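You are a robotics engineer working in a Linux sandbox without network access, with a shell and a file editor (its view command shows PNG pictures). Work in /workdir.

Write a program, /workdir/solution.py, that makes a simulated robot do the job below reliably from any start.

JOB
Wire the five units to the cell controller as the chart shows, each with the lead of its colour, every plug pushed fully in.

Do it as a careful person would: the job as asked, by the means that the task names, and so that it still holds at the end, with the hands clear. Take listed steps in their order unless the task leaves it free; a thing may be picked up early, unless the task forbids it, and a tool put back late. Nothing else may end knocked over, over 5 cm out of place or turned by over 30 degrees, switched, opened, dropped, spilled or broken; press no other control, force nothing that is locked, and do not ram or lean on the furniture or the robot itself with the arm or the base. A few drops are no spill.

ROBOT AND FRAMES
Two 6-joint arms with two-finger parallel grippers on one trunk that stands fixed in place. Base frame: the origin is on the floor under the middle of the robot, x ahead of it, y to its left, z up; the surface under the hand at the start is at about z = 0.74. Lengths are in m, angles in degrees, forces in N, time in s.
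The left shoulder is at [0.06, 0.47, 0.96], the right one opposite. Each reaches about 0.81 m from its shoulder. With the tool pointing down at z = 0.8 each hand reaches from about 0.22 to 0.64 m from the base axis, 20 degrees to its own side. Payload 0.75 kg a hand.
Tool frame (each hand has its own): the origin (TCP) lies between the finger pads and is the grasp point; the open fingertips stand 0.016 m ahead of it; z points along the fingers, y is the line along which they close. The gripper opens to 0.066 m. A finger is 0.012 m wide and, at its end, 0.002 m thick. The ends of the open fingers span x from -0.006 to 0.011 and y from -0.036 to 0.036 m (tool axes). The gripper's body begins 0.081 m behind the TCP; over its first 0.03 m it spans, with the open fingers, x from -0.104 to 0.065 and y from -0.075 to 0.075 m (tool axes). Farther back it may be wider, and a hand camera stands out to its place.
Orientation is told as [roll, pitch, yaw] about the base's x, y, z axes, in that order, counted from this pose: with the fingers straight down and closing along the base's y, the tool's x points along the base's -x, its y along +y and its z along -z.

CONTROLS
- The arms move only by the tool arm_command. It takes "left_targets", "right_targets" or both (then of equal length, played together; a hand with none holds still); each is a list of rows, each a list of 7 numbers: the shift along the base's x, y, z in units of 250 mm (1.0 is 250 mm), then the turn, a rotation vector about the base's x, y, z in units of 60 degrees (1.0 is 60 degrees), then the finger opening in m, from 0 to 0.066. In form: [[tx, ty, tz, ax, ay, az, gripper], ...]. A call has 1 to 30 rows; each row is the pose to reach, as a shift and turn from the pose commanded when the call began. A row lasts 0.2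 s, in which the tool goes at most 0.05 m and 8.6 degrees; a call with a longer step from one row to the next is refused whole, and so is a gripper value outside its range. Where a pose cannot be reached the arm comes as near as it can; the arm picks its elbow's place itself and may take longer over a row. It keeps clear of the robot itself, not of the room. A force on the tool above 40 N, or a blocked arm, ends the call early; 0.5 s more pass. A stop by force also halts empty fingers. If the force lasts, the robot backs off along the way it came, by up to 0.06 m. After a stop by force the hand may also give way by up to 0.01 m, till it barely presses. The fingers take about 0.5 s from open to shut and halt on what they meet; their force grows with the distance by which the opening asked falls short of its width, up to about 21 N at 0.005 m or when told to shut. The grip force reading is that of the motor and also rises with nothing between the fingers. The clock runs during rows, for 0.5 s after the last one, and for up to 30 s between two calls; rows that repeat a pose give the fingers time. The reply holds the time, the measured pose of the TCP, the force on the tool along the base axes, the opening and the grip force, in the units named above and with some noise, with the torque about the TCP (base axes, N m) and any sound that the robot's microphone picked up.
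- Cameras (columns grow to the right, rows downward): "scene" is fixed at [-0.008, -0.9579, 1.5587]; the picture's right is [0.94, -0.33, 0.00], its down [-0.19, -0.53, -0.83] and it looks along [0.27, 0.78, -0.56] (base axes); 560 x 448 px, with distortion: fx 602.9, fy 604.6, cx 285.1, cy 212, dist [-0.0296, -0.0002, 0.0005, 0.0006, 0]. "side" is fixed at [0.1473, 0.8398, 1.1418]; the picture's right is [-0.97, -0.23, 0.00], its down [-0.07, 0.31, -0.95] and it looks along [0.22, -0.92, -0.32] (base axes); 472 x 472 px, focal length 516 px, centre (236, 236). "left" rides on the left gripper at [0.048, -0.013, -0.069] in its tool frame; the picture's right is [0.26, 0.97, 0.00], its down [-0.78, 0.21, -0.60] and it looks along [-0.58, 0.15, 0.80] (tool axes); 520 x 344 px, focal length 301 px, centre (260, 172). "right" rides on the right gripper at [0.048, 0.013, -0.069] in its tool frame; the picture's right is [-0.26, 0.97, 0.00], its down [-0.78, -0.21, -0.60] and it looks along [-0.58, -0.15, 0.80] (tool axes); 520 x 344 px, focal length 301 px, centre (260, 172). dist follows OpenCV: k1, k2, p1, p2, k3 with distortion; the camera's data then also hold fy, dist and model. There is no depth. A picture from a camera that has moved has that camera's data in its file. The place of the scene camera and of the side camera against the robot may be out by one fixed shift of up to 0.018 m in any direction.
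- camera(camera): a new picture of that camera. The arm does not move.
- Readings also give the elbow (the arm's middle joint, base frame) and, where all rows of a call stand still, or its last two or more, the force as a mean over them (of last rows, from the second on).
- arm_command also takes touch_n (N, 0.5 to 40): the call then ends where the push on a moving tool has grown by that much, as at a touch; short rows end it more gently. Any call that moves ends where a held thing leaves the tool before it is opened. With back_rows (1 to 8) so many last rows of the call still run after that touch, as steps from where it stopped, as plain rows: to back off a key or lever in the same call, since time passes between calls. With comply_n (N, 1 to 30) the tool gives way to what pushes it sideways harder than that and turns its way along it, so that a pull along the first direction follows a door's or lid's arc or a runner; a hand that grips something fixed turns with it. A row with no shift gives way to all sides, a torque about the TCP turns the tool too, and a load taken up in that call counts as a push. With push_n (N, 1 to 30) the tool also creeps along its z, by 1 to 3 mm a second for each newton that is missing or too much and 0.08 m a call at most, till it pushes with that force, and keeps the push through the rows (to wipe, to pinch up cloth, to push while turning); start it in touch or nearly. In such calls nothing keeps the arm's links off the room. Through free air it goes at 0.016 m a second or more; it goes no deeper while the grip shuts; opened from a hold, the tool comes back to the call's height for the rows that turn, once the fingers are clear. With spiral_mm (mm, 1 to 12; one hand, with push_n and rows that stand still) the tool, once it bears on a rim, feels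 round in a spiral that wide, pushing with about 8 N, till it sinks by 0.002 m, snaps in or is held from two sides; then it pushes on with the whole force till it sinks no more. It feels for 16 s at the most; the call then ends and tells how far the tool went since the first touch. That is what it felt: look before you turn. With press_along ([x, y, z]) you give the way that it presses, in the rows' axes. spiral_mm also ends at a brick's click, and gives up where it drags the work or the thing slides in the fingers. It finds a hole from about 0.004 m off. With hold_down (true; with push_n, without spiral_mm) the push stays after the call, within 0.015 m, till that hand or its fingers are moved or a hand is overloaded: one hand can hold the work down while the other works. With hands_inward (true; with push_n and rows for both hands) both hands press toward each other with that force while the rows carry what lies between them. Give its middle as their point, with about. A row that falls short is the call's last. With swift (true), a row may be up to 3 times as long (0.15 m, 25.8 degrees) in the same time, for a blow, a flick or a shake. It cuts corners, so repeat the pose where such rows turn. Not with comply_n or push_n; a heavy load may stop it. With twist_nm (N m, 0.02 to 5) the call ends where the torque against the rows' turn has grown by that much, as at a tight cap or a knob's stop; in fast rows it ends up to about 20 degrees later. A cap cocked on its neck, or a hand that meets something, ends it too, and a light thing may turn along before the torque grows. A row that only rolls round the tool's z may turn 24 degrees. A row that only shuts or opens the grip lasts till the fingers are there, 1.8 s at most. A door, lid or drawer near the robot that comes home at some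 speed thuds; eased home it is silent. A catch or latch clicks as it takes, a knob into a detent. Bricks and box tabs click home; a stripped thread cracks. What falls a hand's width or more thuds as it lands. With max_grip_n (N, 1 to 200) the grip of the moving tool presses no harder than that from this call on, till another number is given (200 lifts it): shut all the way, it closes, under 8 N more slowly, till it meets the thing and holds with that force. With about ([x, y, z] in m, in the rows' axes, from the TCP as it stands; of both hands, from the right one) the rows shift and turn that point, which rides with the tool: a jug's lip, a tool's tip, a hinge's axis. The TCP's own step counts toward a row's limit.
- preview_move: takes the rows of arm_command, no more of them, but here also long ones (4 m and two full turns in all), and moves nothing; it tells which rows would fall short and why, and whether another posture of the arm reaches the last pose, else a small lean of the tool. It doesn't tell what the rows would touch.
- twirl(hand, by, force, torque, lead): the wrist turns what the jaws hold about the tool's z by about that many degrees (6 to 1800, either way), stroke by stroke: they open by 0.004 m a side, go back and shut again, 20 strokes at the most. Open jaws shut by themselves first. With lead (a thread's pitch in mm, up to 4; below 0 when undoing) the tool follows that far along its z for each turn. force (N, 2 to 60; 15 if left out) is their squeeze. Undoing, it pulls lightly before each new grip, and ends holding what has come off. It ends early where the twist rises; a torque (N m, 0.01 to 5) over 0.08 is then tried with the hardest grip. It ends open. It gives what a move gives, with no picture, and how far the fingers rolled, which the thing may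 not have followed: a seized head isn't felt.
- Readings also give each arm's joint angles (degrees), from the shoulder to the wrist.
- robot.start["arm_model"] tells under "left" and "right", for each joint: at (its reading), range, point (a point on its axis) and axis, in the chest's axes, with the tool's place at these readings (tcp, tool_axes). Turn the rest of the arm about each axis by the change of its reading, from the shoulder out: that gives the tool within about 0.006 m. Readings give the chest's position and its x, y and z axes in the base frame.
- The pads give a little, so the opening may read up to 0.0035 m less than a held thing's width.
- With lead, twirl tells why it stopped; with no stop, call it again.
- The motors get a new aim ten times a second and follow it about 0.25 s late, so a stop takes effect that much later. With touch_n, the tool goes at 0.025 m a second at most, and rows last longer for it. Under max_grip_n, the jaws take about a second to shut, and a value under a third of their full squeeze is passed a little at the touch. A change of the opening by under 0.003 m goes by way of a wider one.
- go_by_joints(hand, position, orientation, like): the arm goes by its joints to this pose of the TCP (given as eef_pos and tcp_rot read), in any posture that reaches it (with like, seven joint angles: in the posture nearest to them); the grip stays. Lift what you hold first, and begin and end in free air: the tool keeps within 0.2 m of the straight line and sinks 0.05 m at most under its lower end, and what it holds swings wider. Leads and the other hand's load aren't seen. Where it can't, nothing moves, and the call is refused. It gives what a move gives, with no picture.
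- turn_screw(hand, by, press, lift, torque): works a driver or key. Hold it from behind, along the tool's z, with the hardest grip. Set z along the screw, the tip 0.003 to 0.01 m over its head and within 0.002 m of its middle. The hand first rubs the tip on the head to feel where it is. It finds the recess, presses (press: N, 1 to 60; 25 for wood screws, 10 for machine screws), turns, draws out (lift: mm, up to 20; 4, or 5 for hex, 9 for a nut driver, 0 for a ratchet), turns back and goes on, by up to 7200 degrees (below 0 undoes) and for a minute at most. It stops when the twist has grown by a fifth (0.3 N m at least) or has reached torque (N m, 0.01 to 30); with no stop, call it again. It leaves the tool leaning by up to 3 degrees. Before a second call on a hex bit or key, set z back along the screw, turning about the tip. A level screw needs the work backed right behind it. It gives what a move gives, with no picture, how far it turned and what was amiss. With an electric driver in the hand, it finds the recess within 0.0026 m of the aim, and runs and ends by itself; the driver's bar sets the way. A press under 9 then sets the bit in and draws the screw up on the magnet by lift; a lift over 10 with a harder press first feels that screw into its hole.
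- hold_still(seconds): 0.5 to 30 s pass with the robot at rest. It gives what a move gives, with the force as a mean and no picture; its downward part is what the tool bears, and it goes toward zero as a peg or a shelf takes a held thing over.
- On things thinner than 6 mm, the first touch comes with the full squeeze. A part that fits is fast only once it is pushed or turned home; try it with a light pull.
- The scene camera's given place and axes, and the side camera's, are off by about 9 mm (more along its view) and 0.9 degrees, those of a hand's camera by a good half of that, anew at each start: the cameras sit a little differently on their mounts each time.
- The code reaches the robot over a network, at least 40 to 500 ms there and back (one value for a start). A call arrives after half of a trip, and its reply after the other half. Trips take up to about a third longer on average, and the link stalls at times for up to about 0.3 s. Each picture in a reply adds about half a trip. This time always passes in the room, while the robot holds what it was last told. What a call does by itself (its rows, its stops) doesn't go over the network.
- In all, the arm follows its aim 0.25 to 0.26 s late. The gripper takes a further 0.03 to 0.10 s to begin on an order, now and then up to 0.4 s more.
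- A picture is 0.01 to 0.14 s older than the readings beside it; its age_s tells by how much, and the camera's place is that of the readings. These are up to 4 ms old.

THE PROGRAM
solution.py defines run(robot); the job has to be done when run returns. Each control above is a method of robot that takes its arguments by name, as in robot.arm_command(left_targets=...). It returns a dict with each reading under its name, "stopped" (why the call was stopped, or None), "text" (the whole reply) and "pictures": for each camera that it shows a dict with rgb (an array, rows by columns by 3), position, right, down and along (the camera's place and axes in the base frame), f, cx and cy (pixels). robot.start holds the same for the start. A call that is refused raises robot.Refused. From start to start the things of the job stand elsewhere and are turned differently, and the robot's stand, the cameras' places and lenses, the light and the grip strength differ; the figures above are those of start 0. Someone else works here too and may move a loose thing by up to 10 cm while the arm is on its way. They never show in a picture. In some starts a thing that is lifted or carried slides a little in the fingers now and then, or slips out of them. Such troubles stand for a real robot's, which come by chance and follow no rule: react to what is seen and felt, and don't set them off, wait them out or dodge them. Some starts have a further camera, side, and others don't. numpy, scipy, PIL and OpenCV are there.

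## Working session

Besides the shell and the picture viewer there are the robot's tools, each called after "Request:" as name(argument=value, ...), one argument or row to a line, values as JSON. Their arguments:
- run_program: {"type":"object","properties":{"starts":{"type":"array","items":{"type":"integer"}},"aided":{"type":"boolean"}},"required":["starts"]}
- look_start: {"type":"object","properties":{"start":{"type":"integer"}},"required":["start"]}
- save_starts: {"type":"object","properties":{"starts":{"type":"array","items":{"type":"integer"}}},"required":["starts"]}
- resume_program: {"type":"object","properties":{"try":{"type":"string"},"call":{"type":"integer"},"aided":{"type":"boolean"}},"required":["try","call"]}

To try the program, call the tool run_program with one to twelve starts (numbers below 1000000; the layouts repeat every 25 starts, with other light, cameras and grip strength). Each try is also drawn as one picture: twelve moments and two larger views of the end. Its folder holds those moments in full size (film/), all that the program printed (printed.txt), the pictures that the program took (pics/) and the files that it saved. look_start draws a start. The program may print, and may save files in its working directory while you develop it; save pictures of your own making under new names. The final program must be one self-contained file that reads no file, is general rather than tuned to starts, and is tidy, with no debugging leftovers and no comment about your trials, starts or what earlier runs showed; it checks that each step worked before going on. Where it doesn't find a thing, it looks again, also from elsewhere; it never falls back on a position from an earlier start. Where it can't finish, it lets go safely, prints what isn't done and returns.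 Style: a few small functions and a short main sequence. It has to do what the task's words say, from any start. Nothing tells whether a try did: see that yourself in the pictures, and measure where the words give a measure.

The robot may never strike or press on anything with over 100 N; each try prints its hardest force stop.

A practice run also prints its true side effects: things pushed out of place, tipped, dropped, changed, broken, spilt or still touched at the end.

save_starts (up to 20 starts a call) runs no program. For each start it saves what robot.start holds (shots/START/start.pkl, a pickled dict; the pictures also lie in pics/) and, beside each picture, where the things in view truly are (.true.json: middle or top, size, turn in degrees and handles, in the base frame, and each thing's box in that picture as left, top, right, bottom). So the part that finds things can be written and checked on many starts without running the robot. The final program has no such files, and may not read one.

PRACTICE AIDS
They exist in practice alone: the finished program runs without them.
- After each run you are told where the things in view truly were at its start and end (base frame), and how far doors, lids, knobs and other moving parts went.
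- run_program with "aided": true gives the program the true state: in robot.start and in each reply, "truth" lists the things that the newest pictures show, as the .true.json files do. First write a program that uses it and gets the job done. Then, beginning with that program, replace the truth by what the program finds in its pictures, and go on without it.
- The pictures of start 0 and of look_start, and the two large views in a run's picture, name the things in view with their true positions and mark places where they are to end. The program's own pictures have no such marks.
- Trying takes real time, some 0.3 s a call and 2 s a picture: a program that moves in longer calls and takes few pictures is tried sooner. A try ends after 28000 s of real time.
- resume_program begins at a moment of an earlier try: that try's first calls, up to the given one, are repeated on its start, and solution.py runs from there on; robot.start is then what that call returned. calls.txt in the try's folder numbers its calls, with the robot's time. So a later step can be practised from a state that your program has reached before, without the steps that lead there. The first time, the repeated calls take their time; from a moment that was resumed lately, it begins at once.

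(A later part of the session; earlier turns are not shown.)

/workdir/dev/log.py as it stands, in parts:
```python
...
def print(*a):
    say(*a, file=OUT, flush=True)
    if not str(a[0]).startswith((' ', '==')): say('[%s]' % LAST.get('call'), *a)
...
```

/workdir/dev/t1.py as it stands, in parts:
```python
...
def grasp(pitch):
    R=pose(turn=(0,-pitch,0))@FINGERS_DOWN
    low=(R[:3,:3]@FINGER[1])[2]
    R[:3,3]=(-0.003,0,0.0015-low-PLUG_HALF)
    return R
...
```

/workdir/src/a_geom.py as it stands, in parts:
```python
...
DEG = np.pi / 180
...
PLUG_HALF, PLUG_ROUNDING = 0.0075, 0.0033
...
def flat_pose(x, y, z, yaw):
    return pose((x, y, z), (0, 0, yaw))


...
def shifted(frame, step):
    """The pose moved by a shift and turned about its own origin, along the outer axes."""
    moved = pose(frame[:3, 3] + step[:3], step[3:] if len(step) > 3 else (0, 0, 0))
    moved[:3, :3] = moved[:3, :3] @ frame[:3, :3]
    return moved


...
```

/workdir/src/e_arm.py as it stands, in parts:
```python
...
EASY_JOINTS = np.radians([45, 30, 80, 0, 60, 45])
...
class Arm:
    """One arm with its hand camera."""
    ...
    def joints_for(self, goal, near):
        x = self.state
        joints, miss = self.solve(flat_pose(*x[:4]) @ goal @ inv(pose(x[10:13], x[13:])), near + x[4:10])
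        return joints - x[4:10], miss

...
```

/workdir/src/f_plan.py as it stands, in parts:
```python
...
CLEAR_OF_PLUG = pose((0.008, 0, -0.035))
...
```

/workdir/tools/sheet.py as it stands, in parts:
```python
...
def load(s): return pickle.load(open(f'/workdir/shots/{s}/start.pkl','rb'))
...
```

```bash
cd /workdir && cat src/f_plan.py
```

```text
# ---------------------------------------------------------------- planning

SNUG, PINCH, NARROW, OPEN, WIDE = 0.0175, 0.02, 0.026, 0.032, 0.066
PITCHES = np.array([17, 24, 30, 36]) * DEG
ROLLS = np.array([0, 10, -10, 20, -20, 30, -30]) * DEG
STEEP_PITCHES = np.array([-22, -10, 0, 10]) * DEG
EASY_PITCH, TOO_HARD = 24 * DEG, 8
# Down at the table, a hand's camera has to stay so far ahead in the base frame to clear the robot's body.
BODY_FRONT = 0.23
EQUIPMENT = [((0, -0.39, 0), (0.3, 0.37, BOX_TOP)), ((0.012, -0.39, 0), (0.3, 0.37, 0.1))]
CLEAR_OF_PLUG = pose((0.008, 0, -0.035))


def grasp(pitch):
    """The tool's pose in a lying plug's frame, leaning back from the pin by pitch."""
    tool = pose(turn=(0, -pitch, 0)) @ FINGERS_DOWN
    tips = apply(tool, FINGER[[1, 3]])
    return shifted(tool, np.array([0.003 - tips[:, 0].mean(), 0, 0.0018 - PLUG_HALF - tips[:, 2].min()]))


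def seat(socket, roll=0.0, depth=PIN_LENGTH):
    """The pose of a plug whose pin is so deep in a socket."""
    return pose(socket_place(socket) + (depth - PIN_TIP, 0, 0), (roll, 0, 0))


def tip_in(socket, plug):
    """Where a plug's tip is from the mouth of a socket: its depth, and its miss to the left and up."""
    return apply(plug, (PIN_TIP, 0, 0)) - socket_place(socket)


def room_of(socket):
    """The box that a plug in this socket takes up."""
    return socket_place(socket) - (0.045, 0.008, 0.008), socket_place(socket) + 0.008


def hand_points():
    """Points on the open fingers and on the underside of the gripper's body."""
    points = [block(np.linspace(-0.104, 0.065, 5), np.linspace(-0.075, 0.075, 5), [-0.081])]
    for back in np.linspace(0, 0.096, 13):
        xs, ys = (-0.0013 - 0.37 * back, 0.0084 + 0.21 * back), OPEN / 2 + np.array([0, 0.002 + 0.42 * back])
        points.append(block(xs, np.r_[ys, ys.mean(), -ys, -ys.mean()], [0.016 - back]))
    return np.vstack(points)


def clearance(tool, boxes):
    """The least distance of the open hand from these boxes."""
    points = apply(tool, hand_points())
    return min(np.maximum(low - points, points - high).max(1).min() for low, high in boxes)


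def pick_cost(arm, plug, pitch, filled):
    tool = plug @ grasp(pitch)
    room = clearance(tool, EQUIPMENT + [room_of(socket) for socket in filled])
    if room < 0.003:
        return np.inf
    behind = BODY_FRONT - arm.in_base(tool @ CLEAR_OF_PLUG @ arm.mount)[0]
    tight = (max(0.007 - room, 0) / 0.003) ** 2 + (max(behind + 0.01, 0) / 0.008) ** 2
    return arm.strain(tool) + tight + ((pitch - EASY_PITCH) / (15 * DEG)) ** 2


def best_roll(arm, socket, pitch):
    """The easiest roll about the pin for plugging in, as (cost, roll)."""
    return min((arm.strain(seat(socket, roll) @ grasp(pitch)) + (roll / (25 * DEG)) ** 2, roll) for roll in ROLLS)


def aimed(arm, eye, target, above):
    """The tool's pose with its camera at eye (base frame), seeing the target so far above the picture's middle."""
    eye = apply(inv(flat_pose(*arm.state[:4])), np.multiply(eye, (1, arm.side, 1)))
    along = (target - eye) / norm(target - eye)
    down = np.cross(along, (0, 1, 0)) / np.hypot(along[0], along[2])
    turn = Rotation.from_matrix(np.c_[np.cross(down, along), down, along]).as_rotvec()
    return pose(eye, turn) @ pose(turn=(-above, 0, 0)) @ inv(arm.mount)


# ---------------------------------------------------------------- order of work
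#
# A carried plug takes its lead over all the leads that it passes, and a plug that
# is taken out from inside another lead's loop hooks that lead. So a lead is only
# wired when no other plug lies between its sockets: those are parked first.

KEEP_OFF, APART, LEEWAY, TABLE_HALF = 0.05, 0.055, 0.02, 0.47
EASY_SPAN, LONGEST_SPAN, ARM_OVERLAP, STOP_X, MOST_MOVES = 0.36, 0.42, 0.09, -0.17, 5


def lane_cost(plug, socket):
    """How badly a lying plug would be covered by a plug in this socket and by its lead."""
    x, y = plug[0, 3], plug[1, 3] - SOCKETS[socket]
    under_lead = min(max((0.035 - abs(y)) / 0.023, 0), 1) * min(max((x + 0.18) / 0.08, 0), 1)
    under_plug = x - 0.015 * plug[0, 0] > -0.066 and abs(y - 0.015 * plug[1, 0]) < 0.046
    return 2 * under_lead + 6 * under_plug


def overlap(one, other):
    """How far two ranges of y overlap; below zero if they lie apart."""
    return min(max(one), max(other)) - max(min(one), min(other))


def gaps_between(ranges):
    """The stretches of the table that keep off all these ranges of y and have room for a lead."""
    low = -TABLE_HALF
    for start, end in sorted(map(sorted, ranges)) + [(TABLE_HALF + KEEP_OFF, 0)]:
        if start - KEEP_OFF - low > APART - LEEWAY / 2:
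            yield low, start - KEEP_OFF
        low = max(low, end + KEEP_OFF)


class Plan:
    """An order of the leads, and the moves that follow from it; middle is the y straight ahead of the robot.

    The methods are given plugs, the lying plug for each empty socket, and moved, the sockets of all moves so far.
    """

    def __init__(self, wiring, order, middle):
        self.wiring, self.middle = wiring, middle
        self.ends = {colour: sorted((name for name in wiring if wiring[name] == colour), key=SOCKETS.get)
                     for colour in order}

    def places(self, colour, plugs=()):
        """The y of a lead's right and left plug; without lying plugs, that of its sockets."""
        return [plugs[name][1, 3] if name in plugs else SOCKETS[name] for name in self.ends[colour]]

    def waiting(self, plugs):
        return [colour for colour, names in self.ends.items() if any(name in plugs for name in names)]

    def in_lane(self, colour, plug):
        return any(lane_cost(plug, socket) > 1 for socket in self.ends[colour])

    def covers(self, colour, other, plugs):
        """Whether a lead, once wired, would lie on another one that still waits."""
        return (overlap(self.places(colour), self.places(other, plugs)) > LEEWAY - KEEP_OFF
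                or any(self.in_lane(colour, plugs[name]) for name in self.ends[other] if name in plugs))

    def parking(self, colour, plugs):
        """Where a lead's plugs can wait, off the other lying leads and off those that are wired before it."""
        waiting, (right, left) = self.waiting(plugs), self.places(colour, plugs)
        taken = [self.places(other, plugs) for other in waiting if other != colour]
        taken += [self.places(other) for other in waiting[:waiting.index(colour)]]
        sockets, options = self.places(colour), []
        for low, high in gaps_between(taken):
            stays = [-LEEWAY < y - low - APART * end < high - low - APART + LEEWAY
                     for end, y in enumerate((right, left))]
            to_right = right if stays[0] else min(max(sockets[0], low), (left if stays[1] else high) - APART)
            to_left = left if stays[1] else min(max(sockets[1], to_right + APART), high)
            if all(stay or name in plugs for stay, name in zip(stays, self.ends[colour])):
                goals = [to_right, to_left]
                options.append((abs(np.subtract(goals, [sockets, (right, left)])).sum(), goals))
        return min(options, default=(0, [right, left]))[1]

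    def step(self, colour, plugs, goals, end):
        """How good it is to move a lead's right (0) or left (1) plug toward its goal now, and to which y it can go."""
        (name, mate), places = np.roll(self.ends[colour], end), self.places(colour, plugs)
        start, goal, anchor, side = places[end], goals[end], places[1 - end], 2 * end - 1
        way = np.sign(goal - start)
        one_arm = min(way * (self.middle - start), way * (goal - self.middle)) < ARM_OVERLAP
        covers_mate = goal == SOCKETS[name] and mate in plugs and lane_cost(plugs[mate], name) > 1
        if one_arm and APART - LEEWAY < side * (goal - anchor) < EASY_SPAN and not covers_mate:
            return 1 - abs(goal - start), goal
        far_enough = way * max(way * goals[1 - end] + APART, way * self.middle - ARM_OVERLAP / 2)
        limits = [anchor + side * LONGEST_SPAN, far_enough] if way == side else [anchor + side * APART]
        stop = way * min(way * y for y in limits + [goal if one_arm else self.middle + way * ARM_OVERLAP])
        return way * (stop - start), stop

    def next_move(self, plugs, moved):
        """The socket whose plug is moved next, and the y near which it is laid down; None to plug it in."""
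        due, *others = self.waiting(plugs)
        begun = [self.wiring[name] for name in moved]
        others = [colour for colour in others if [colour] == begun[-1:]] + [
            colour for colour in others if self.covers(due, colour, plugs)
            and not (due in begun and overlap(self.places(due, plugs), self.places(colour, plugs)) > 0)]
        for colour in others + [due]:
            goals = self.places(due) if colour == due else self.parking(colour, plugs)
            steps = [(*self.step(colour, plugs, goals, end), name) for end, name in enumerate(self.ends[colour])
                     if name in plugs
                     and (colour == due or goals[end] != plugs[name][1, 3] or self.in_lane(due, plugs[name]))]
            if steps:
                _, y, socket = max(steps)
                return socket, None if y == SOCKETS[socket] or moved.count(socket) >= MOST_MOVES else y

    def effort(self, plugs, moved=(), first=None):
        """The number of moves, from a first one if given; more for each lead carried or wired over waiting plugs."""
        lying, moved, cost = dict(plugs), list(moved), 0
        while lying:
            socket, stop = first or self.next_move(lying, moved)
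            first, moved, colour = None, moved + [socket], self.wiring[socket]
            way = lying.pop(socket)[1, 3], SOCKETS[socket] if stop is None else stop
            cost += 1 + np.ptp(way) + sum(min(way) < plug[1, 3] < max(way) for plug in lying.values()) / 2
            if stop is not None:
                lying[socket] = flat_pose(STOP_X, stop, PLUG_HALF, 0)
                cost += abs(stop) > max(np.abs([*SOCKETS.values()]))
            elif colour not in self.waiting(lying):
                cost += 10 * sum(self.covers(colour, other, lying) for other in self.waiting(lying))
        return cost


def best_plan(wiring, plugs, middle):
    return min((Plan(wiring, order, middle) for order in permutations(COLOURS)), key=lambda plan: plan.effort(plugs))
```

```bash
cd /workdir && cat > tools/cams.py <<'E'
import sys, json, glob, numpy as np
d='runs/'+sys.argv[1]
calls=[l.split() for l in open(d+'/calls.txt')]
cams=[c for c in calls if c[3]=='camera']
fs=sorted(f for f in glob.glob(d+'/pics/*.json') if not f.split('/')[-1].startswith('000'))
print(len(cams),len(fs))
a,b=int(sys.argv[2]),int(sys.argv[3])
for c,f in zip(cams,fs):
    if a<=int(c[0])<=b:
        j=json.load(open(f)); print(c[0],c[1],f.split('/')[-1],j['position'],np.round(j['along'],2),np.round(j['right'],2))
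E
python tools/cams.py 033_start409 45 300
```

```text
170 170
46 74.0 057_left.json [0.278, 0.2499, 1.1185] [ 0.5  -0.19 -0.84] [ 0.03  0.98 -0.2 ]
48 77.8 060_left.json [0.2778, 0.2465, 1.1241] [ 0.37 -0.33 -0.87] [-0.    0.94 -0.35]
50 81.2 062_left.json [0.3026, 0.1877, 0.8609] [ 0.79 -0.14 -0.59] [ 0.11  0.99 -0.09]
54 86.2 067_left.json [0.3299, 0.1756, 0.8289] [ 0.8  -0.12 -0.59] [ 0.08  0.99 -0.09]
60 95.0 075_left.json [0.3155, 0.1812, 0.8464] [ 0.8  -0.13 -0.59] [ 0.09  0.99 -0.1 ]
62 98.7 077_left.json [0.2644, 0.0676, 0.8349] [ 0.66  0.51 -0.56] [-0.64  0.76 -0.06]
69 108.9 086_left.json [0.2803, 0.253, 1.1206] [ 0.56  0.21 -0.8 ] [-0.1   0.98  0.18]
71 112.8 088_left.json [0.2793, 0.2501, 1.127] [ 0.37 -0.13 -0.92] [-0.04  0.99 -0.15]
73 117.2 091_left.json [0.3413, 0.2992, 0.8618] [ 0.65  0.48 -0.59] [-0.65  0.76 -0.09]
77 122.4 095_left.json [0.3696, 0.3085, 0.8276] [ 0.64  0.48 -0.6 ] [-0.66  0.75 -0.1 ]
84 132.3 104_left.json [0.3585, 0.301, 0.8476] [ 0.64  0.48 -0.6 ] [-0.66  0.74 -0.1 ]
86 135.9 106_left.json [0.3523, 0.1938, 0.8358] [ 0.81 -0.13 -0.57] [ 0.11  0.99 -0.08]
93 145.8 114_left.json [0.2775, 0.2503, 1.1237] [ 0.57 -0.03 -0.82] [-0.01  1.   -0.05]
95 149.6 117_left.json [0.2784, 0.2461, 1.1276] [ 0.37 -0.25 -0.89] [-0.02  0.96 -0.27]
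97 153.1 119_left.json [0.3404, 0.2492, 0.8694] [ 0.72 -0.1  -0.68] [ 0.08  1.   -0.06]
101 158.1 124_left.json [0.3634, 0.2358, 0.8351] [ 0.73 -0.1  -0.68] [ 0.07  1.   -0.06]
108 168.1 132_left.json [0.3489, 0.2429, 0.8548] [ 0.72 -0.09 -0.69] [ 0.07  1.   -0.06]
110 170.7 134_left.json [0.2823, 0.1596, 0.8473] [ 0.76  0.01 -0.64] [-0.06  1.   -0.06]
117 180.7 142_left.json [0.2794, 0.254, 1.1251] [ 0.48  0.34 -0.81] [-0.12  0.94  0.33]
119 183.8 144_left.json [0.2782, 0.2573, 1.1267] [ 0.34  0.53 -0.78] [-0.1   0.84  0.53]
121 187.9 147_left.json [0.3277, 0.3672, 0.8713] [ 0.55  0.48 -0.68] [-0.7   0.72 -0.06]
125 192.9 151_left.json [0.3503, 0.3777, 0.8326] [ 0.57  0.45 -0.68] [-0.67  0.74 -0.07]
132 202.1 159_left.json [0.338, 0.3686, 0.8568] [ 0.57  0.45 -0.68] [-0.67  0.74 -0.07]
134 205.9 161_left.json [0.3411, 0.5034, 0.841] [ 0.75 -0.15 -0.64] [ 0.15  0.99 -0.05]
141 216.0 169_left.json [0.2835, 0.2467, 1.1183] [ 0.6  -0.08 -0.79] [-0.03  0.99 -0.13]
143 220.3 171_left.json [0.2783, 0.253, 1.1218] [ 0.35  0.42 -0.84] [-0.08  0.9   0.42]
145 224.8 174_left.json [0.3385, 0.2222, 0.8579] [ 0.75 -0.3  -0.59] [ 0.3   0.95 -0.1 ]
149 229.8 178_left.json [0.3631, 0.2072, 0.8254] [ 0.76 -0.3  -0.58] [ 0.31  0.95 -0.09]
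155 237.9 185_left.json [0.3528, 0.2141, 0.8475] [ 0.75 -0.32 -0.58] [ 0.32  0.94 -0.1 ]
157 241.3 187_left.json [0.2802, 0.4374, 0.84] [ 0.82  0.18 -0.54] [-0.26  0.96 -0.08]
164 250.7 195_left.json [0.2605, 0.4358, 0.8343] [ 0.83  0.17 -0.54] [-0.25  0.96 -0.09]
167 253.4 198_left.json [0.261, 0.4364, 0.8369] [ 0.83  0.15 -0.53] [-0.25  0.96 -0.11]
171 258.5 202_right.json [0.2843, -0.2434, 1.1253] [ 0.52  0.24 -0.82] [-0.09  0.97  0.23]
173 261.0 204_left.json [0.2597, 0.4374, 0.8372] [ 0.83  0.15 -0.53] [-0.24  0.96 -0.11]
176 266.4 208_left.json [0.3736, 0.6896, 0.7894] [ 0.36 -0.93 -0.09] [ 0.44  0.25 -0.86]
181 278.2 213_left.json [0.3136, 0.232, 0.9547] [ 0.68 -0.65 -0.34] [ 0.68  0.73 -0.03]
185 293.4 218_right.json [0.2836, -0.243, 1.1248] [ 0.52  0.24 -0.82] [-0.08  0.97  0.23]
188 297.4 221_left.json [0.1878, 0.4295, 0.8593] [ 0.95  0.32 -0.01] [-0.31  0.94  0.16]
190 299.1 223_left.json [0.1856, 0.4307, 0.8585] [ 0.95  0.32 -0.03] [-0.31  0.93  0.18]
192 304.7 226_left.json [0.1761, 0.4755, 1.1336] [ 0.99  0.01 -0.12] [0.03 0.96 0.29]
197 312.7 231_right.json [0.2839, -0.2426, 1.125] [ 0.52  0.23 -0.82] [-0.07  0.97  0.23]
201 318.9 235_left.json [0.2731, 0.3517, 0.9686] [0.5  0.49 0.71] [-0.65  0.76 -0.06]
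204 322.3 239_left.json [0.2741, 0.3555, 0.9738] [0.51 0.47 0.72] [-0.65  0.76 -0.03]
208 335.1 243_right.json [0.2835, -0.2423, 1.1246] [ 0.52  0.23 -0.82] [-0.07  0.97  0.23]
211 344.9 247_left.json [0.4489, 0.2871, 1.1001] [ 0.36  0.83 -0.43] [-0.83  0.49  0.26]
216 352.8 252_right.json [0.2845, -0.242, 1.1233] [ 0.54 -0.06 -0.84] [ 0.02  1.   -0.06]
221 358.9 257_left.json [0.5361, 0.5257, 1.1361] [ 0.33  0.7  -0.64] [-0.9   0.43  0.  ]
225 366.8 262_left.json [0.4157, 0.5118, 1.0886] [0.43 0.14 0.89] [ 0.37  0.87 -0.32]
228 371.0 265_left.json [0.428, 0.491, 1.2507] [0.72 0.13 0.68] [-0.05  0.99 -0.14]
231 373.4 268_left.json [0.4277, 0.486, 1.2494] [0.73 0.14 0.67] [-0.04  0.99 -0.16]
234 377.1 271_left.json [0.4311, 0.5131, 1.1411] [0.88 0.15 0.44] [-0.1   0.99 -0.14]
238 384.8 275_right.json [0.2821, -0.2408, 1.12] [ 0.25 -0.01 -0.97] [ 0.02  1.   -0.01]
241 388.6 279_left.json [0.2422, 0.4328, 1.2651] [ 0.73 -0.42  0.54] [ 0.59  0.79 -0.17]
243 390.8 281_left.json [0.3634, 0.5717, 1.2843] [ 0.51 -0.71  0.49] [ 0.86  0.47 -0.23]
245 392.4 283_left.json [0.3691, 0.5703, 1.2802] [ 0.51 -0.71  0.49] [ 0.86  0.44 -0.25]
248 399.1 286_right.json [0.2868, -0.2415, 1.1234] [ 0.65  0.03 -0.76] [-0.02  1.    0.02]
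250 404.4 288_left.json [0.5794, 0.637, 1.1198] [ 0.24 -0.96 -0.12] [0.96 0.21 0.2 ]
252 406.5 290_left.json [0.582, 0.6391, 1.1157] [ 0.21 -0.97 -0.13] [0.96 0.17 0.23]
255 410.5 294_right.json [0.284, -0.2406, 1.1258] [ 0.53  0.23 -0.82] [-0.06  0.97  0.23]
257 412.9 296_left.json [0.5834, 0.6408, 1.1174] [ 0.2  -0.97 -0.16] [0.96 0.16 0.24]
261 419.1 300_right.json [0.2849, -0.2436, 1.1211] [ 0.54 -0.05 -0.84] [ 0.01  1.   -0.06]
264 421.7 303_left.json [0.5975, 0.6493, 1.187] [ 0.24 -0.88 -0.41] [ 0.83 -0.02  0.55]
267 426.5 306_left.json [0.6112, 0.5442, 1.2058] [ 0.61 -0.75 -0.25] [0.75 0.46 0.47]
270 429.0 309_left.json [0.6076, 0.5282, 1.2145] [ 0.65 -0.69 -0.34] [0.74 0.44 0.51]
273 433.2 313_left.json [0.6017, 0.4827, 1.1906] [ 0.32 -0.67 -0.67] [ 0.82 -0.16  0.55]
276 439.3 316_left.json [0.5122, 0.4424, 0.9377] [ 0.43 -0.62 -0.65] [ 0.53 -0.41  0.74]
280 444.3 320_right.json [0.2816, -0.2408, 1.1212] [ 0.25 -0.02 -0.97] [ 0.03  1.   -0.01]
283 447.8 323_left.json [0.5352, 0.4321, 0.9085] [ 0.31 -0.61 -0.73] [ 0.62 -0.45  0.64]
287 454.5 328_left.json [0.3219, 0.3474, 0.9224] [ 0.28 -0.67 -0.69] [-0.08 -0.73  0.68]
291 459.9 332_right.json [0.2854, -0.2415, 1.1219] [ 0.52  0.23 -0.82] [-0.08  0.97  0.22]
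294 463.3 335_left.json [0.3085, 0.3465, 0.9042] [ 0.33 -0.63 -0.7 ] [ 0.06 -0.73  0.68]
298 471.8 339_right.json [0.2849, -0.244, 1.1227] [ 0.55 -0.05 -0.84] [ 0.01  1.   -0.05]
```

```bash
cd /workdir && cp solution.py /tmp/final32.py && cat > solution.py <<'E'
def run(robot):
    s = robot.start
    print(s["text"])
    print({k: v for k, v in s.items() if k not in ("text", "pictures", "arm_model")})
    for rows in ([[0,0,0.1,0,0,0,0.03]], [[0.1,0,0,0,0,0,0.03]], [[0,-0.1,0,0,0,0,0.03]], [[0,0,0.05*k,0,0,0,0.03] for k in range(1,12)]):
        r = robot.preview_move(left_targets=rows)
        print(rows[-1], r["text"], {k: v for k, v in r.items() if k not in ("text", "pictures", "arm_model")})
E
```

```text
(no output)
```

Request:
resume_program(
  try="033_start409",
  call=163,
)

```text
start 409: the program ran to its end; ended at 251 s after 4 calls; force stops 0; side effects: none; picture: runs/034_start409/film.png
truly, at the start (base frame, m): blue lead middle [0.293, 0.323, 0.743]; blue plug middle [0.397, 0.413, 0.747], turned -65.0 degrees; blue plug middle [0.426, 0.349, 0.747], turned -66.0 degrees; red lead middle [0.288, 0.249, 0.743]; red plug middle [0.423, 0.231, 0.747], turned -111.0 degrees; red plug middle [0.397, 0.166, 0.747], turned -112.0 degrees; black lead middle [0.276, 0.002, 0.744]; black plug middle [0.381, 0.09, 0.747], turned -66.0 degrees; black plug middle [0.409, 0.025, 0.748], turned -64.0 degrees; yellow lead middle [0.278, -0.025, 0.743]; yellow plug middle [0.42, -0.021, 0.747], turned -104.0 degrees; yellow plug middle [0.39, -0.087, 0.747], turned -98.0 degrees; green lead middle [0.284, -0.167, 0.743]; green plug middle [0.42, -0.176, 0.747], turned -109.0 degrees; green plug middle [0.397, -0.242, 0.747], turned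 -109.0 degrees; wiring chart middle [0.717, 0.11, 0.873], turned -96.0 degrees
truly, at the end (base frame, m): blue lead middle [0.268, 0.418, 0.743]; blue plug middle [0.41, 0.491, 0.747], turned -80.0 degrees; blue plug middle [0.352, 0.455, 0.747], turned -61.0 degrees; red lead middle [0.221, 0.196, 0.743]; red plug middle [0.344, 0.162, 0.747], turned -116.0 degrees; red plug middle [0.328, 0.11, 0.747], turned -99.0 degrees; black lead middle [0.276, 0.002, 0.744]; black plug middle [0.381, 0.09, 0.747], turned -66.0 degrees; black plug middle [0.409, 0.025, 0.748], turned -64.0 degrees; yellow lead middle [0.278, -0.025, 0.743]; yellow plug middle [0.42, -0.021, 0.747], turned -104.0 degrees; yellow plug middle [0.39, -0.087, 0.747], turned -98.0 degrees; green lead middle [0.284, -0.167, 0.743]; green plug middle [0.42, -0.176, 0.747], turned -109.0 degrees; green plug middle [0.397, -0.242, 0.747], turned -109.0 degrees
truly, parts that move: brown mailer right inner wall turns from 90 (shut) to 0 (open) degrees: 0 at the start, 0 to 0 on the way, 0 at the end
t take that pose from this posture; short by 0.021 m and 3.0 degrees)
right_eef_pos: [0.2879, -0.2241, 1.0414]
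right_tcp_rot: [21.6, 26.8, 19.9]
right_force: [-0.2, 0.1, -0.4]
right_ft_torque: [-0.01, -0.04, 0.01]
right_width: 0.066
right_finger_force: 0.1
right_joint angles: [31.7, 6.6, 0.0, 91.9, 27.2, 102.2, 17.9]
right_elbow: [0.1371, -0.4219, 1.2523]
left joints allow a turn about the tool's z of: [280.0, -100.0]
chest position: [-0.0001, -0.0001, 0.9602]
chest axes: [[1.0, 0.0, 0.0], [0.0, 1.0, 0.0], [0.0, 0.0, 1.0]]
{'stopped': None, 't': 250.5, 'left_eef_pos': [0.3306, 0.4499, 0.7867], 'left_tcp_rot': [0.2, -21.3, 0.8], 'left_force': [9.7, -0.1, -3.3], 'left_ft_torque': [-0.02, -0.02, -0.06], 'left_width': 0.0663, 'left_finger_force': 0.1, 'left_joint angles': [6.3, 5.9, 0.0, 152.7, -84.5, 2.8, 91.1], 'left_elbow': [0.1481, 0.4605, 1.2491], 'left hand out of reach, approached as far as the arm can': "row 1 (row 1: the arm can't take that pose from this posture; short by 0.021 m and 3.0 degrees)", 'right_eef_pos': [0.2879, -0.2241, 1.0414], 'right_tcp_rot': [21.6, 26.8, 19.9], 'right_force': [-0.2, 0.1, -0.4], 'right_ft_torque': [-0.01, -0.04, 0.01], 'right_width': 0.066, 'right_finger_force': 0.1, 'right_joint angles': [31.7, 6.6, 0.0, 91.9, 27.2, 102.2, 17.9], 'right_elbow': [0.1371, -0.4219, 1.2523], "left joints allow a turn about the tool's z of": [280.0, -100.0], 'chest position': [-0.0001, -0.0001, 0.9602], 'chest axes': [[1.0, 0.0, 0.0], [0.0, 1.0, 0.0], [0.0, 0.0, 1.0]]}
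[0, 0, 0.1, 0, 0, 0, 0.03] left hand would fall short: row 1 (row 1: the arm can't take that pose from this posture; short by 0.022 m and 0.0 degrees; another posture of the arm reaches the last pose) {'stopped': None, 'left hand would fall short': "row 1 (row 1: the arm can't take that pose from this posture; short by 0.022 m and 0.0 degrees; another posture of the arm reaches the last pose)"}
[0.1, 0, 0, 0, 0, 0, 0.03] every row is in reach {'stopped': None, 'every row is in reach': ''}
[0, -0.1, 0, 0, 0, 0, 0.03] every row is in reach {'stopped': None, 'every row is in reach': ''}
[0, 0, 0.55, 0, 0, 0, 0.03] left hand would fall short: row 1 (row 1: the arm can't take that pose from this posture; short by 0.01 m and 0.0 degrees; another posture of the arm reaches the last pose) {'stopped': None, 'left hand would fall short': "row 1 (row 1: the arm can't take that pose from this posture; short by 0.01 m and 0.0 degrees; another posture of the arm reaches the last pose)"}
```

```bash
cd /workdir && cp /tmp/final32.py solution.py && ls shots | head -3 && cat > tools/wr.py <<'E'
import pickle, glob, sys, numpy as np
sys.path.insert(0,'/workdir')
from solution import *
import solution as S
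start=pickle.load(open(sorted(glob.glob('shots/*/start.pkl'))[0],'rb'))
class R: pass
r=R(); r.start=start
arm=Arm(r,'left',[])
np.set_printoptions(precision=1,suppress=True,linewidth=200)
print(np.degrees(arm.range).T); print(arm.pivots*1000)
for pitch in (0,17,24,36):
  for z,name in ((None,'grasp'),(1,'clear'),(2,'lift')):
    print('pitch',pitch,name)
    for y in (0.1,0.2,0.3,0.38,0.46,0.54):
        row=[]
        for x in (0.30,0.32,0.35,0.38,0.41,0.44):
            t=flat_pose(x-0.52,y,PLUG_HALF,0)@grasp(pitch*DEG)
            if z: t=t@CLEAR_OF_PLUG
            if z==2: t=shifted(t,(0,0,0.085-t[2,3]))
            q,m=arm.joints_for(t,EASY_JOINTS)
            row.append('%4d/%4d/%4d%s'%(*np.degrees(q[2:5]),'!' if m>1e-3 else ' '))
        print('  y',y,*row)
E
python tools/wr.py
```

```text
0
1
10
[[-175. -104.    2. -175. -105. -175.]
 [ 175.   70.  178.  175.  126.  175.]]
[[  60.   470.   911.8]
 [  60.   470.   959.8]
 [ 109.8  411.6 1255.9]
 [ 238.7  260.4 1278.8]
 [ 303.1  184.8 1290.3]
 [ 302.1  185.8 1185.5]]
pitch 0 grasp
  y 0.1   96/   0/  46    93/   0/  48    88/   0/  50    82/   0/  53    75/   0/  57    67/   0/  61 
  y 0.2  116/   0/  36   113/   0/  37   108/   0/  40   102/   0/  43    96/   0/  46    89/   0/  50 
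  y 0.3  131/   0/  28   128/   0/  30   122/   0/  33   116/   0/  36   109/   0/  39   102/   0/  43 
  y 0.38  139/   0/  24   135/   0/  26   129/   0/  29   123/   0/  32   116/   0/  36   109/   0/  40 
  y 0.46  143/   0/  22   138/   0/  24   132/   0/  27   125/   0/  31   119/   0/  35   111/   0/  38 
  y 0.54  141/   0/  23   137/   0/  25   130/   0/  28   124/   0/  32   117/   0/  35   110/   0/  39 
pitch 0 clear
  y 0.1   97/   0/  50    94/   0/  52    89/   0/  54    83/   0/  57    76/   0/  60    69/   0/  64 
  y 0.2  117/   0/  41   114/   0/  42   109/   0/  45   103/   0/  47    97/   0/  50    90/   0/  53 
  y 0.3  132/   0/  34   129/   0/  36   123/   0/  38   117/   0/  41   111/   0/  44   104/   0/  47 
  y 0.38  141/   0/  31   137/   0/  32   130/   0/  35   124/   0/  38   117/   0/  41   110/   0/  44 
  y 0.46  144/   0/  30   140/   0/  31   133/   0/  34   127/   0/  36   120/   0/  39   113/   0/  43 
  y 0.54  142/   0/  30   138/   0/  32   132/   0/  34   125/   0/  37   118/   0/  40   111/   0/  43 
pitch 0 lift
  y 0.1   96/   0/  55    93/   0/  56    88/   0/  58    82/   0/  61    75/   0/  64    67/   0/  68 
  y 0.2  116/   0/  46   113/   0/  47   108/   0/  50   102/   0/  52    96/   0/  55    89/   0/  58 
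  y 0.3  131/   0/  41   128/   0/  42   122/   0/  44   116/   0/  46   110/   0/  49   103/   0/  52 
  y 0.38  139/   0/  38   135/   0/  40   129/   0/  41   123/   0/  44   116/   0/  46   109/   0/  49 
  y 0.46  143/   0/  38   138/   0/  39   132/   0/  40   126/   0/  43   119/   0/  45   112/   0/  48 
  y 0.54  141/   0/  38   137/   0/  39   130/   0/  41   124/   0/  43   117/   0/  46   110/   0/  49 
pitch 17 grasp
  y 0.1  105/ -26/  36   102/ -25/  36    98/ -23/  37    94/ -22/  39    88/ -20/  40    82/ -18/  42 
  y 0.2  125/ -35/  24   123/ -33/  24   119/ -30/  25   114/ -27/  27   108/ -24/  28   103/ -21/  30 
  y 0.3  142/ -53/  14   139/ -48/  14   134/ -40/  15   128/ -33/  16   123/ -26/  18   117/ -21/  21 
  y 0.38  151/ -87/   7   148/ -71/   7   142/ -49/   7   136/ -33/   9   130/ -23/  12   123/ -16/  15 
  y 0.46  155/  13/  -3   151/  24/  -1   145/ -17/   2   139/  -6/   5   133/  -3/   9   126/  -2/  12 
  y 0.54  153/ -78/  -6   149/  81/   5   143/  50/   6   137/  30/   8   131/  20/  11   124/  14/  14 
pitch 17 clear
  y 0.1  107/ -24/  40   104/ -23/  40   101/ -22/  40    96/ -21/  41    91/ -19/  43    86/ -18/  45 
  y 0.2  128/ -30/  29   125/ -29/  29   121/ -27/  29   116/ -25/  30   111/ -22/  31   106/ -20/  33 
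  y 0.3  144/ -39/  19   141/ -36/  19   137/ -32/  19   131/ -27/  20   126/ -23/  22   120/ -19/  24 
  y 0.38  154/ -44/  11   151/ -38/  11   145/ -30/  12   139/ -23/  14   133/ -18/  16   127/ -14/  19 
  y 0.46  159/ -12/   4   155/  -8/   6   149/  -5/   8   143/  -3/  10   136/  -2/  13   130/  -1/  16 
  y 0.54  156/  43/   9   152/  36/   9   147/  27/  11   141/  20/  13   135/  15/  15   128/  12/  18 
pitch 17 lift
  y 0.1  106/ -22/  44   104/ -21/  45   100/ -20/  45    95/ -19/  46    91/ -18/  47    85/ -17/  49 
  y 0.2  127/ -25/  34   124/ -24/  34   120/ -23/  35   116/ -21/  35   111/ -19/  37   105/ -18/  38 
  y 0.3  143/ -27/  26   140/ -26/  26   136/ -23/  26   131/ -21/  27   125/ -18/  28   119/ -16/  30 
  y 0.38  153/ -23/  20   149/ -21/  20   144/ -18/  20   138/ -15/  21   132/ -13/  23   126/ -11/  25 
  y 0.46  157/  -3/  16   153/  -3/  16   148/  -2/  17   142/  -2/  19   135/  -1/  21   129/  -1/  23 
  y 0.54  155/  20/  19   151/  18/  19   145/  15/  19   140/  12/  20   134/  10/  22   127/   8/  24 
pitch 24 grasp
  y 0.1  107/ -39/  35   105/ -39/  35   102/ -37/  35    97/ -35/  35    93/ -33/  36    87/ -31/  37 
  y 0.2  128/ -56/  24   126/ -54/  24   122/ -51/  24   118/ -48/  24   113/ -43/  24   107/ -39/  25 
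  y 0.3  145/ -89/  17   143/ -86/  16   138/ -80/  15   133/ -71/  14   127/ -60/  14   122/ -50/  15 
  y 0.38  156/-132/  15   152/-129/  13   147/-121/  10   141/-108/   8   135/ -85/   7   129/ -60/   7 
  y 0.46  160/   4/ -16   156/   5/ -14   150/   6/ -10   144/   8/  -6   138/  19/  -2   132/ -29/   1 
  y 0.54  157/ -36/ -16   154/ -38/ -13   148/ -45/ -10   142/ -58/  -7   136/ -84/  -5   130/  61/   6 
pitch 24 clear
  y 0.1  109/ -37/  39   108/ -36/  38   104/ -35/  38   101/ -34/  38    96/ -32/  39    91/ -30/  39 
  y 0.2  131/ -48/  28   129/ -48/  28   125/ -46/  27   121/ -43/  27   116/ -40/  27   111/ -37/  28 
  y 0.3  148/ -69/  19   146/ -68/  18   141/ -64/  17   137/ -58/  17   131/ -51/  17   126/ -44/  17 
  y 0.38  159/-101/  13   156/ -98/  11   151/ -90/  10   145/ -77/   9   139/ -61/   9   133/ -45/  10 
  y 0.46  164/  11/  -8   161/  12/  -6   155/  16/  -4   148/ -15/   0!  143/ -30/   1   136/ -10/   4 
  y 0.54  161/ -66/ -11   158/ -69/ -10   152/ -78/  -8   146/  84/   7   141/  62/   7   134/  43/   8 
pitch 24 lift
  y 0.1  109/ -33/  43   107/ -33/  43   104/ -32/  42   100/ -30/  42    96/ -29/  43    91/ -27/  44 
  y 0.2  130/ -40/  33   128/ -39/  33   124/ -38/  32   120/ -36/  32   116/ -34/  32   111/ -31/  32 
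  y 0.3  147/ -48/  24   145/ -47/  23   140/ -45/  22   136/ -41/  22   131/ -37/  22   125/ -32/  22 
  y 0.38  158/ -51/  16   155/ -49/  15   150/ -45/  14   144/ -39/  14   138/ -32/  14   132/ -26/  16 
  y 0.46  163/ -13/   7   159/ -12/   6   154/  -9/   7   148/  -7/   8   142/  -5/  10   135/  -3/  12 
  y 0.54  160/  50/  13   156/  47/  12   151/  42/  12   146/  35/  12   140/  28/  13   134/  22/  14 
pitch 36 grasp
  y 0.1  110/ -61/  39   109/ -62/  38   106/ -61/  37   102/ -61/  36    98/ -59/  35    94/ -57/  34 
  y 0.2  132/ -82/  32   130/ -83/  31   127/ -84/  29   123/ -83/  28   119/ -82/  26   114/ -79/  25 
  y 0.3  150/-114/  31   148/-115/  30   143/-117/  28   139/-117/  25   134/-116/  22   129/-112/  20 
  y 0.38  161/-144/  37!  158/-145/  34!  153/-147/  30   148/-147/  27   142/-147/  23   136/-144/  19 
  y 0.46  167/-175/  44!  163/-175/  39!  157/-175/  33!  152/-175/  28!  146/-175/  24!  139/   3/ -19 
  y 0.54  163/ -27/ -39   160/ -26/ -36   155/ -25/ -31   149/ -24/ -27   144/ -25/ -23   138/ -27/ -19 
pitch 36 clear
  y 0.1  113/ -57/  42   111/ -58/  41   109/ -58/  39   106/ -58/  38   102/ -57/  37    98/ -56/  36 
  y 0.2  134/ -74/  35   133/ -75/  34   130/ -77/  32   127/ -77/  30   123/ -77/  28   119/ -75/  27 
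  y 0.3  153/-100/  31   151/-103/  30   148/-106/  28   144/-108/  25   139/-107/  23   134/-105/  21 
  y 0.38  166/-132/  33!  163/-135/  31   158/-138/  28   153/-140/  25   148/-140/  22   142/-138/  18 
  y 0.46  173/-174/  39!  169/-174/  35!  163/-175/  30!  158/-175/  26!  152/-175/  22!  146/   4/ -18 
  y 0.54  169/ -38/ -35   165/ -35/ -32   160/ -32/ -29   155/ -30/ -25   149/ -30/ -22   143/ -32/ -18 
pitch 36 lift
  y 0.1  112/ -52/  46   111/ -52/  44   109/ -52/  43   106/ -52/  42   102/ -51/  40    98/ -50/  40 
  y 0.2  134/ -63/  38   133/ -64/  36   130/ -65/  34   127/ -66/  32   123/ -65/  31   118/ -63/  29 
  y 0.3  153/ -80/  31   151/ -82/  29   147/ -85/  26   143/ -86/  24   139/ -85/  22   134/ -83/  20 
  y 0.38  166/-102/  24   163/-107/  22   158/-112/  19   153/-115/  17   148/-114/  15   142/-110/  13 
  y 0.46  172/-165/  14   169/-167/  14   163/-169/  13   157/-170/  12   151/-170/  10   145/  10/  -8 
  y 0.54  168/ -68/ -22   165/ -62/ -20   160/ -56/ -18   155/ -54/ -15   149/ -55/ -13   143/ -58/ -11 
```

```bash
cd /workdir && cat > tools/lw.py <<'E'
import pickle, glob, numpy as np
np.set_printoptions(precision=1,suppress=True,linewidth=200)
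for f in sorted(glob.glob('runs/*/log.pkl'))[-60:]:
    try: L=pickle.load(open(f,'rb'))
    except Exception as e: continue
    if not L.get('moves'): continue
    q=np.degrees([m['q'] for m in L['moves']]); s=np.degrees([m['slack0'] for m in L['moves']])
    d=np.degrees([m['q']-m['goal'] for m in L['moves']])
    print(f[5:18],len(q),'wrist min',q[:,4].min().round(),'elbow',q[:,2].min().round(),q[:,2].max().round(),'roll',abs(q[:,3]).max().round(),'slack',abs(s).max(0),'miss',abs(d).max(0))
E
python tools/lw.py
```

```text
026_start246/ 298 wrist min 8.0 elbow 51.0 137.0 roll 95.0 slack [1.  1.2 3.3 7.6 1.7 8.7] miss [0.8 1.5 3.7 8.6 2.5 9.4]
026_start248/ 351 wrist min 9.0 elbow 48.0 140.0 roll 108.0 slack [0.7 1.4 2.8 6.  1.7 6.5] miss [0.7 1.9 3.  7.  1.9 7.1]
027_start101/ 40 wrist min 34.0 elbow 70.0 112.0 roll 42.0 slack [0.5 0.4 2.7 1.1 1.8 1.1] miss [0.5 0.9 2.5 0.9 1.7 1.1]
027_start108/ 86 wrist min 33.0 elbow 43.0 113.0 roll 38.0 slack [0.7 0.5 3.3 1.6 1.9 2.1] miss [0.6 0.8 2.6 1.6 1.8 2.1]
027_start111/ 41 wrist min 30.0 elbow 82.0 115.0 roll 45.0 slack [0.6 0.8 1.6 2.  1.  1.9] miss [0.4 1.  2.1 1.5 1.2 1.8]
027_start112/ 66 wrist min 40.0 elbow 59.0 112.0 roll 45.0 slack [0.8 0.7 3.7 1.1 1.7 1.4] miss [1.  1.1 2.9 1.8 2.1 1.4]
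027_start117/ 64 wrist min 12.0 elbow 87.0 135.0 roll 39.0 slack [1.  0.7 1.5 4.2 1.1 5.2] miss [1.2 1.1 1.4 4.5 1.3 5.2]
027_start118/ 84 wrist min 22.0 elbow 83.0 116.0 roll 44.0 slack [0.7 0.5 2.2 2.8 1.3 3.1] miss [0.5 0.9 2.4 1.8 1.7 2.2]
027_start121/ 39 wrist min 36.0 elbow 63.0 113.0 roll 40.0 slack [0.4 0.8 2.7 1.  1.5 1.3] miss [0.4 0.9 2.6 1.  1.8 1.2]
027_start123/ 37 wrist min 26.0 elbow 87.0 113.0 roll 39.0 slack [0.5 0.5 1.9 1.4 1.1 1.4] miss [0.4 0.9 2.2 1.5 1.4 1.4]
027_start133/ 85 wrist min 36.0 elbow 42.0 112.0 roll 38.0 slack [0.6 0.7 3.8 1.2 1.8 1.6] miss [0.8 1.  3.5 1.6 1.9 1.7]
027_start149/ 100 wrist min 13.0 elbow 85.0 122.0 roll 51.0 slack [0.7 0.6 2.3 3.  1.3 3.3] miss [0.9 0.9 1.9 3.6 1.5 4.6]
028_start251/ 289 wrist min 19.0 elbow 49.0 136.0 roll 63.0 slack [0.8 1.3 2.3 2.6 1.3 3. ] miss [0.8 1.4 2.5 2.8 1.6 3.4]
028_start255/ 316 wrist min 20.0 elbow 59.0 119.0 roll 55.0 slack [0.7 1.3 3.3 2.4 1.8 2.7] miss [0.5 1.9 3.8 2.1 2.3 2.2]
028_start258/ 356 wrist min 20.0 elbow 36.0 123.0 roll 59.0 slack [0.9 1.5 4.9 3.2 3.  3.6] miss [1.  1.5 4.4 2.5 3.2 3.3]
028_start261/ 304 wrist min 15.0 elbow 50.0 130.0 roll 52.0 slack [1.  1.4 4.4 2.7 2.3 3.2] miss [0.9 1.5 3.7 2.3 2.5 2.7]
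028_start262/ 335 wrist min 14.0 elbow 47.0 135.0 roll 55.0 slack [0.6 1.7 3.3 2.5 1.9 2.8] miss [0.8 1.3 2.5 3.1 1.7 2.8]
028_start267/ 338 wrist min 13.0 elbow 43.0 127.0 roll 72.0 slack [0.7 1.1 3.  3.4 1.8 4.3] miss [0.9 1.3 3.3 2.8 2.1 2.7]
028_start268/ 353 wrist min 16.0 elbow 44.0 136.0 roll 62.0 slack [0.5 1.  2.4 3.7 1.6 4.1] miss [0.6 1.1 2.5 3.2 1.6 3.8]
028_start269/ 324 wrist min 13.0 elbow 52.0 135.0 roll 49.0 slack [0.7 1.  2.9 5.4 1.5 6.2] miss [0.7 1.9 2.9 3.1 1.9 3.5]
028_start270/ 334 wrist min 17.0 elbow 54.0 134.0 roll 62.0 slack [0.9 1.4 2.9 3.2 1.6 3.3] miss [0.9 1.6 3.  3.  1.8 3.4]
028_start271/ 327 wrist min 8.0 elbow 51.0 136.0 roll 85.0 slack [0.9 1.2 3.2 5.2 2.  5.9] miss [1.  1.5 3.2 5.9 2.3 6.7]
028_start273/ 377 wrist min 18.0 elbow 40.0 126.0 roll 64.0 slack [0.7 1.2 3.1 2.7 1.6 3.1] miss [0.8 1.3 3.2 3.2 2.1 3.6]
028_start274/ 402 wrist min 13.0 elbow 38.0 150.0 roll 103.0 slack [0.6 1.5 3.4 4.4 2.  4.3] miss [0.9 1.3 3.  4.7 1.8 4.8]
029_start275/ 317 wrist min 20.0 elbow 45.0 140.0 roll 73.0 slack [0.8 1.9 3.4 5.9 2.  6. ] miss [0.9 2.3 3.1 4.3 1.9 5.1]
029_start277/ 362 wrist min 8.0 elbow 51.0 142.0 roll 126.0 slack [0.6 1.4 3.3 4.  1.8 4.5] miss [1.  1.5 3.4 6.  2.  6. ]
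029_start278/ 300 wrist min 13.0 elbow 43.0 130.0 roll 54.0 slack [0.6 1.1 3.7 3.6 2.  4.2] miss [0.7 1.4 3.2 3.  1.6 3.4]
029_start279/ 331 wrist min 8.0 elbow 58.0 138.0 roll 110.0 slack [0.9 1.2 3.5 6.  1.6 6.9] miss [0.7 1.3 3.3 7.5 1.8 7.7]
029_start281/ 305 wrist min 22.0 elbow 52.0 124.0 roll 42.0 slack [0.8 1.1 3.7 2.8 2.1 3.1] miss [0.9 1.3 3.6 2.7 2.7 2.7]
029_start284/ 348 wrist min 16.0 elbow 44.0 134.0 roll 57.0 slack [0.9 1.2 3.2 2.5 1.9 3.1] miss [1.  1.4 3.5 3.3 2.2 3.8]
029_start288/ 332 wrist min 17.0 elbow 39.0 151.0 roll 118.0 slack [0.8 1.5 2.6 3.4 1.8 3.8] miss [0.9 1.5 2.9 3.7 1.6 4. ]
029_start289/ 269 wrist min 11.0 elbow 60.0 133.0 roll 67.0 slack [0.6 1.3 2.9 3.9 1.8 4.8] miss [0.7 1.6 2.9 4.1 1.9 5.3]
029_start290/ 352 wrist min 11.0 elbow 53.0 134.0 roll 77.0 slack [0.9 1.5 2.8 3.4 1.5 3.6] miss [0.7 1.7 3.7 3.2 2.3 3.3]
029_start291/ 311 wrist min 24.0 elbow 50.0 129.0 roll 53.0 slack [0.6 1.2 2.4 3.3 1.6 3.8] miss [0.8 2.  3.2 3.2 1.9 3.4]
029_start295/ 316 wrist min 18.0 elbow 51.0 123.0 roll 62.0 slack [0.7 1.2 2.9 3.7 1.4 3.9] miss [0.8 1.8 3.2 3.1 2.3 4. ]
029_start297/ 345 wrist min 14.0 elbow 53.0 144.0 roll 105.0 slack [1.2 2.2 3.6 8.3 3.4 7.7] miss [0.8 2.  2.9 4.2 4.7 3.6]
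031_start306/ 312 wrist min 21.0 elbow 40.0 124.0 roll 48.0 slack [0.8 0.9 3.1 2.9 1.8 3.2] miss [0.8 1.3 3.7 2.9 2.3 3.2]
031_start308/ 382 wrist min 17.0 elbow 42.0 122.0 roll 91.0 slack [0.7 0.7 3.1 3.6 1.7 4.2] miss [0.5 1.1 2.9 3.4 1.6 2.9]
031_start310/ 365 wrist min 19.0 elbow 15.0 144.0 roll 86.0 slack [1.2 2.5 7.5 2.9 4.1 3.9] miss [1.3 3.1 5.8 2.6 3.8 3.4]
031_start311/ 317 wrist min 15.0 elbow 50.0 130.0 roll 52.0 slack [0.9 1.6 3.4 3.5 1.7 3.9] miss [0.8 2.  4.7 2.3 2.8 3.6]
031_start312/ 348 wrist min 18.0 elbow 42.0 135.0 roll 56.0 slack [0.7 1.3 2.8 2.8 1.6 3.3] miss [0.8 1.9 3.2 1.8 1.8 2.5]
031_start313/ 363 wrist min 9.0 elbow 35.0 131.0 roll 70.0 slack [0.8 1.1 3.2 5.4 1.9 6.1] miss [0.6 1.3 3.  3.6 2.  4. ]
031_start314/ 275 wrist min 12.0 elbow 56.0 134.0 roll 81.0 slack [0.5 1.6 2.5 3.4 1.8 3.7] miss [0.6 1.7 2.8 5.  1.6 4.9]
031_start316/ 294 wrist min 23.0 elbow 49.0 129.0 roll 53.0 slack [0.6 1.2 3.1 3.4 1.8 3.7] miss [0.7 1.4 2.8 4.5 1.7 5. ]
031_start317/ 301 wrist min 16.0 elbow 42.0 127.0 roll 66.0 slack [0.6 1.4 4.2 2.6 1.8 3.4] miss [0.7 1.1 4.4 2.5 2.1 3.1]
031_start318/ 355 wrist min 15.0 elbow 48.0 135.0 roll 59.0 slack [0.8 1.3 3.4 3.9 1.8 4.6] miss [0.9 1.5 3.4 3.3 2.1 4. ]
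031_start319/ 651 wrist min 12.0 elbow 44.0 140.0 roll 49.0 slack [1.  1.6 3.1 5.6 2.9 6.5] miss [1.  1.8 3.2 4.8 3.3 4.8]
031_start320/ 307 wrist min 17.0 elbow 50.0 123.0 roll 63.0 slack [0.9 1.8 3.2 4.2 2.1 4.8] miss [0.8 2.1 3.8 3.5 2.5 4.1]
032_start310/ 293 wrist min 20.0 elbow 55.0 144.0 roll 79.0 slack [1.  2.  3.2 2.8 1.7 3. ] miss [0.8 1.6 3.  3.6 2.2 3.3]
032_start313/ 343 wrist min 16.0 elbow 37.0 148.0 roll 106.0 slack [0.7 1.3 3.2 4.3 1.8 4.6] miss [0.7 1.2 3.4 4.3 1.5 4.4]
032_start319/ 349 wrist min 12.0 elbow 44.0 135.0 roll 50.0 slack [0.6 1.2 3.2 4.3 1.8 4.8] miss [1.  1.7 3.2 4.7 1.7 5.6]
032_start321/ 336 wrist min 7.0 elbow 49.0 137.0 roll 99.0 slack [1.  1.9 3.3 6.1 1.9 7.1] miss [0.9 2.8 3.6 7.5 2.1 7.9]
032_start322/ 329 wrist min 13.0 elbow 54.0 144.0 roll 105.0 slack [0.8 1.7 3.3 3.4 2.8 4.2] miss [0.6 1.9 3.2 5.1 3.8 5.2]
032_start323/ 335 wrist min 23.0 elbow 37.0 129.0 roll 65.0 slack [0.6 1.5 2.5 3.1 1.4 3.3] miss [0.9 1.2 3.  3.6 2.2 3.5]
032_start324/ 351 wrist min 12.0 elbow 34.0 149.0 roll 103.0 slack [0.7 1.3 2.9 4.  1.8 4.2] miss [0.9 1.5 4.4 5.3 2.1 5.2]
032_start328/ 338 wrist min 15.0 elbow 45.0 129.0 roll 59.0 slack [0.9 1.4 3.3 4.2 1.8 4.5] miss [0.7 2.  3.  3.5 2.  3.3]
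032_start331/ 339 wrist min 18.0 elbow 21.0 125.0 roll 46.0 slack [ 0.9  4.7 16.6  2.9  8.2  3.3] miss [ 1.   5.7 16.7  2.4  8.   3. ]
032_start333/ 352 wrist min 21.0 elbow 35.0 123.0 roll 52.0 slack [0.9 0.8 3.6 3.1 2.1 3.8] miss [0.7 1.4 3.4 2.5 1.6 2.9]
032_start345/ 354 wrist min 17.0 elbow 50.0 140.0 roll 65.0 slack [0.8 1.3 3.1 4.  2.2 4.5] miss [0.9 1.6 3.  4.3 2.  4.3]
032_start347/ 355 wrist min 14.0 elbow 54.0 146.0 roll 105.0 slack [0.9 2.3 3.4 5.4 1.9 5.7] miss [1.1 1.8 3.5 4.4 2.3 5. ]
```

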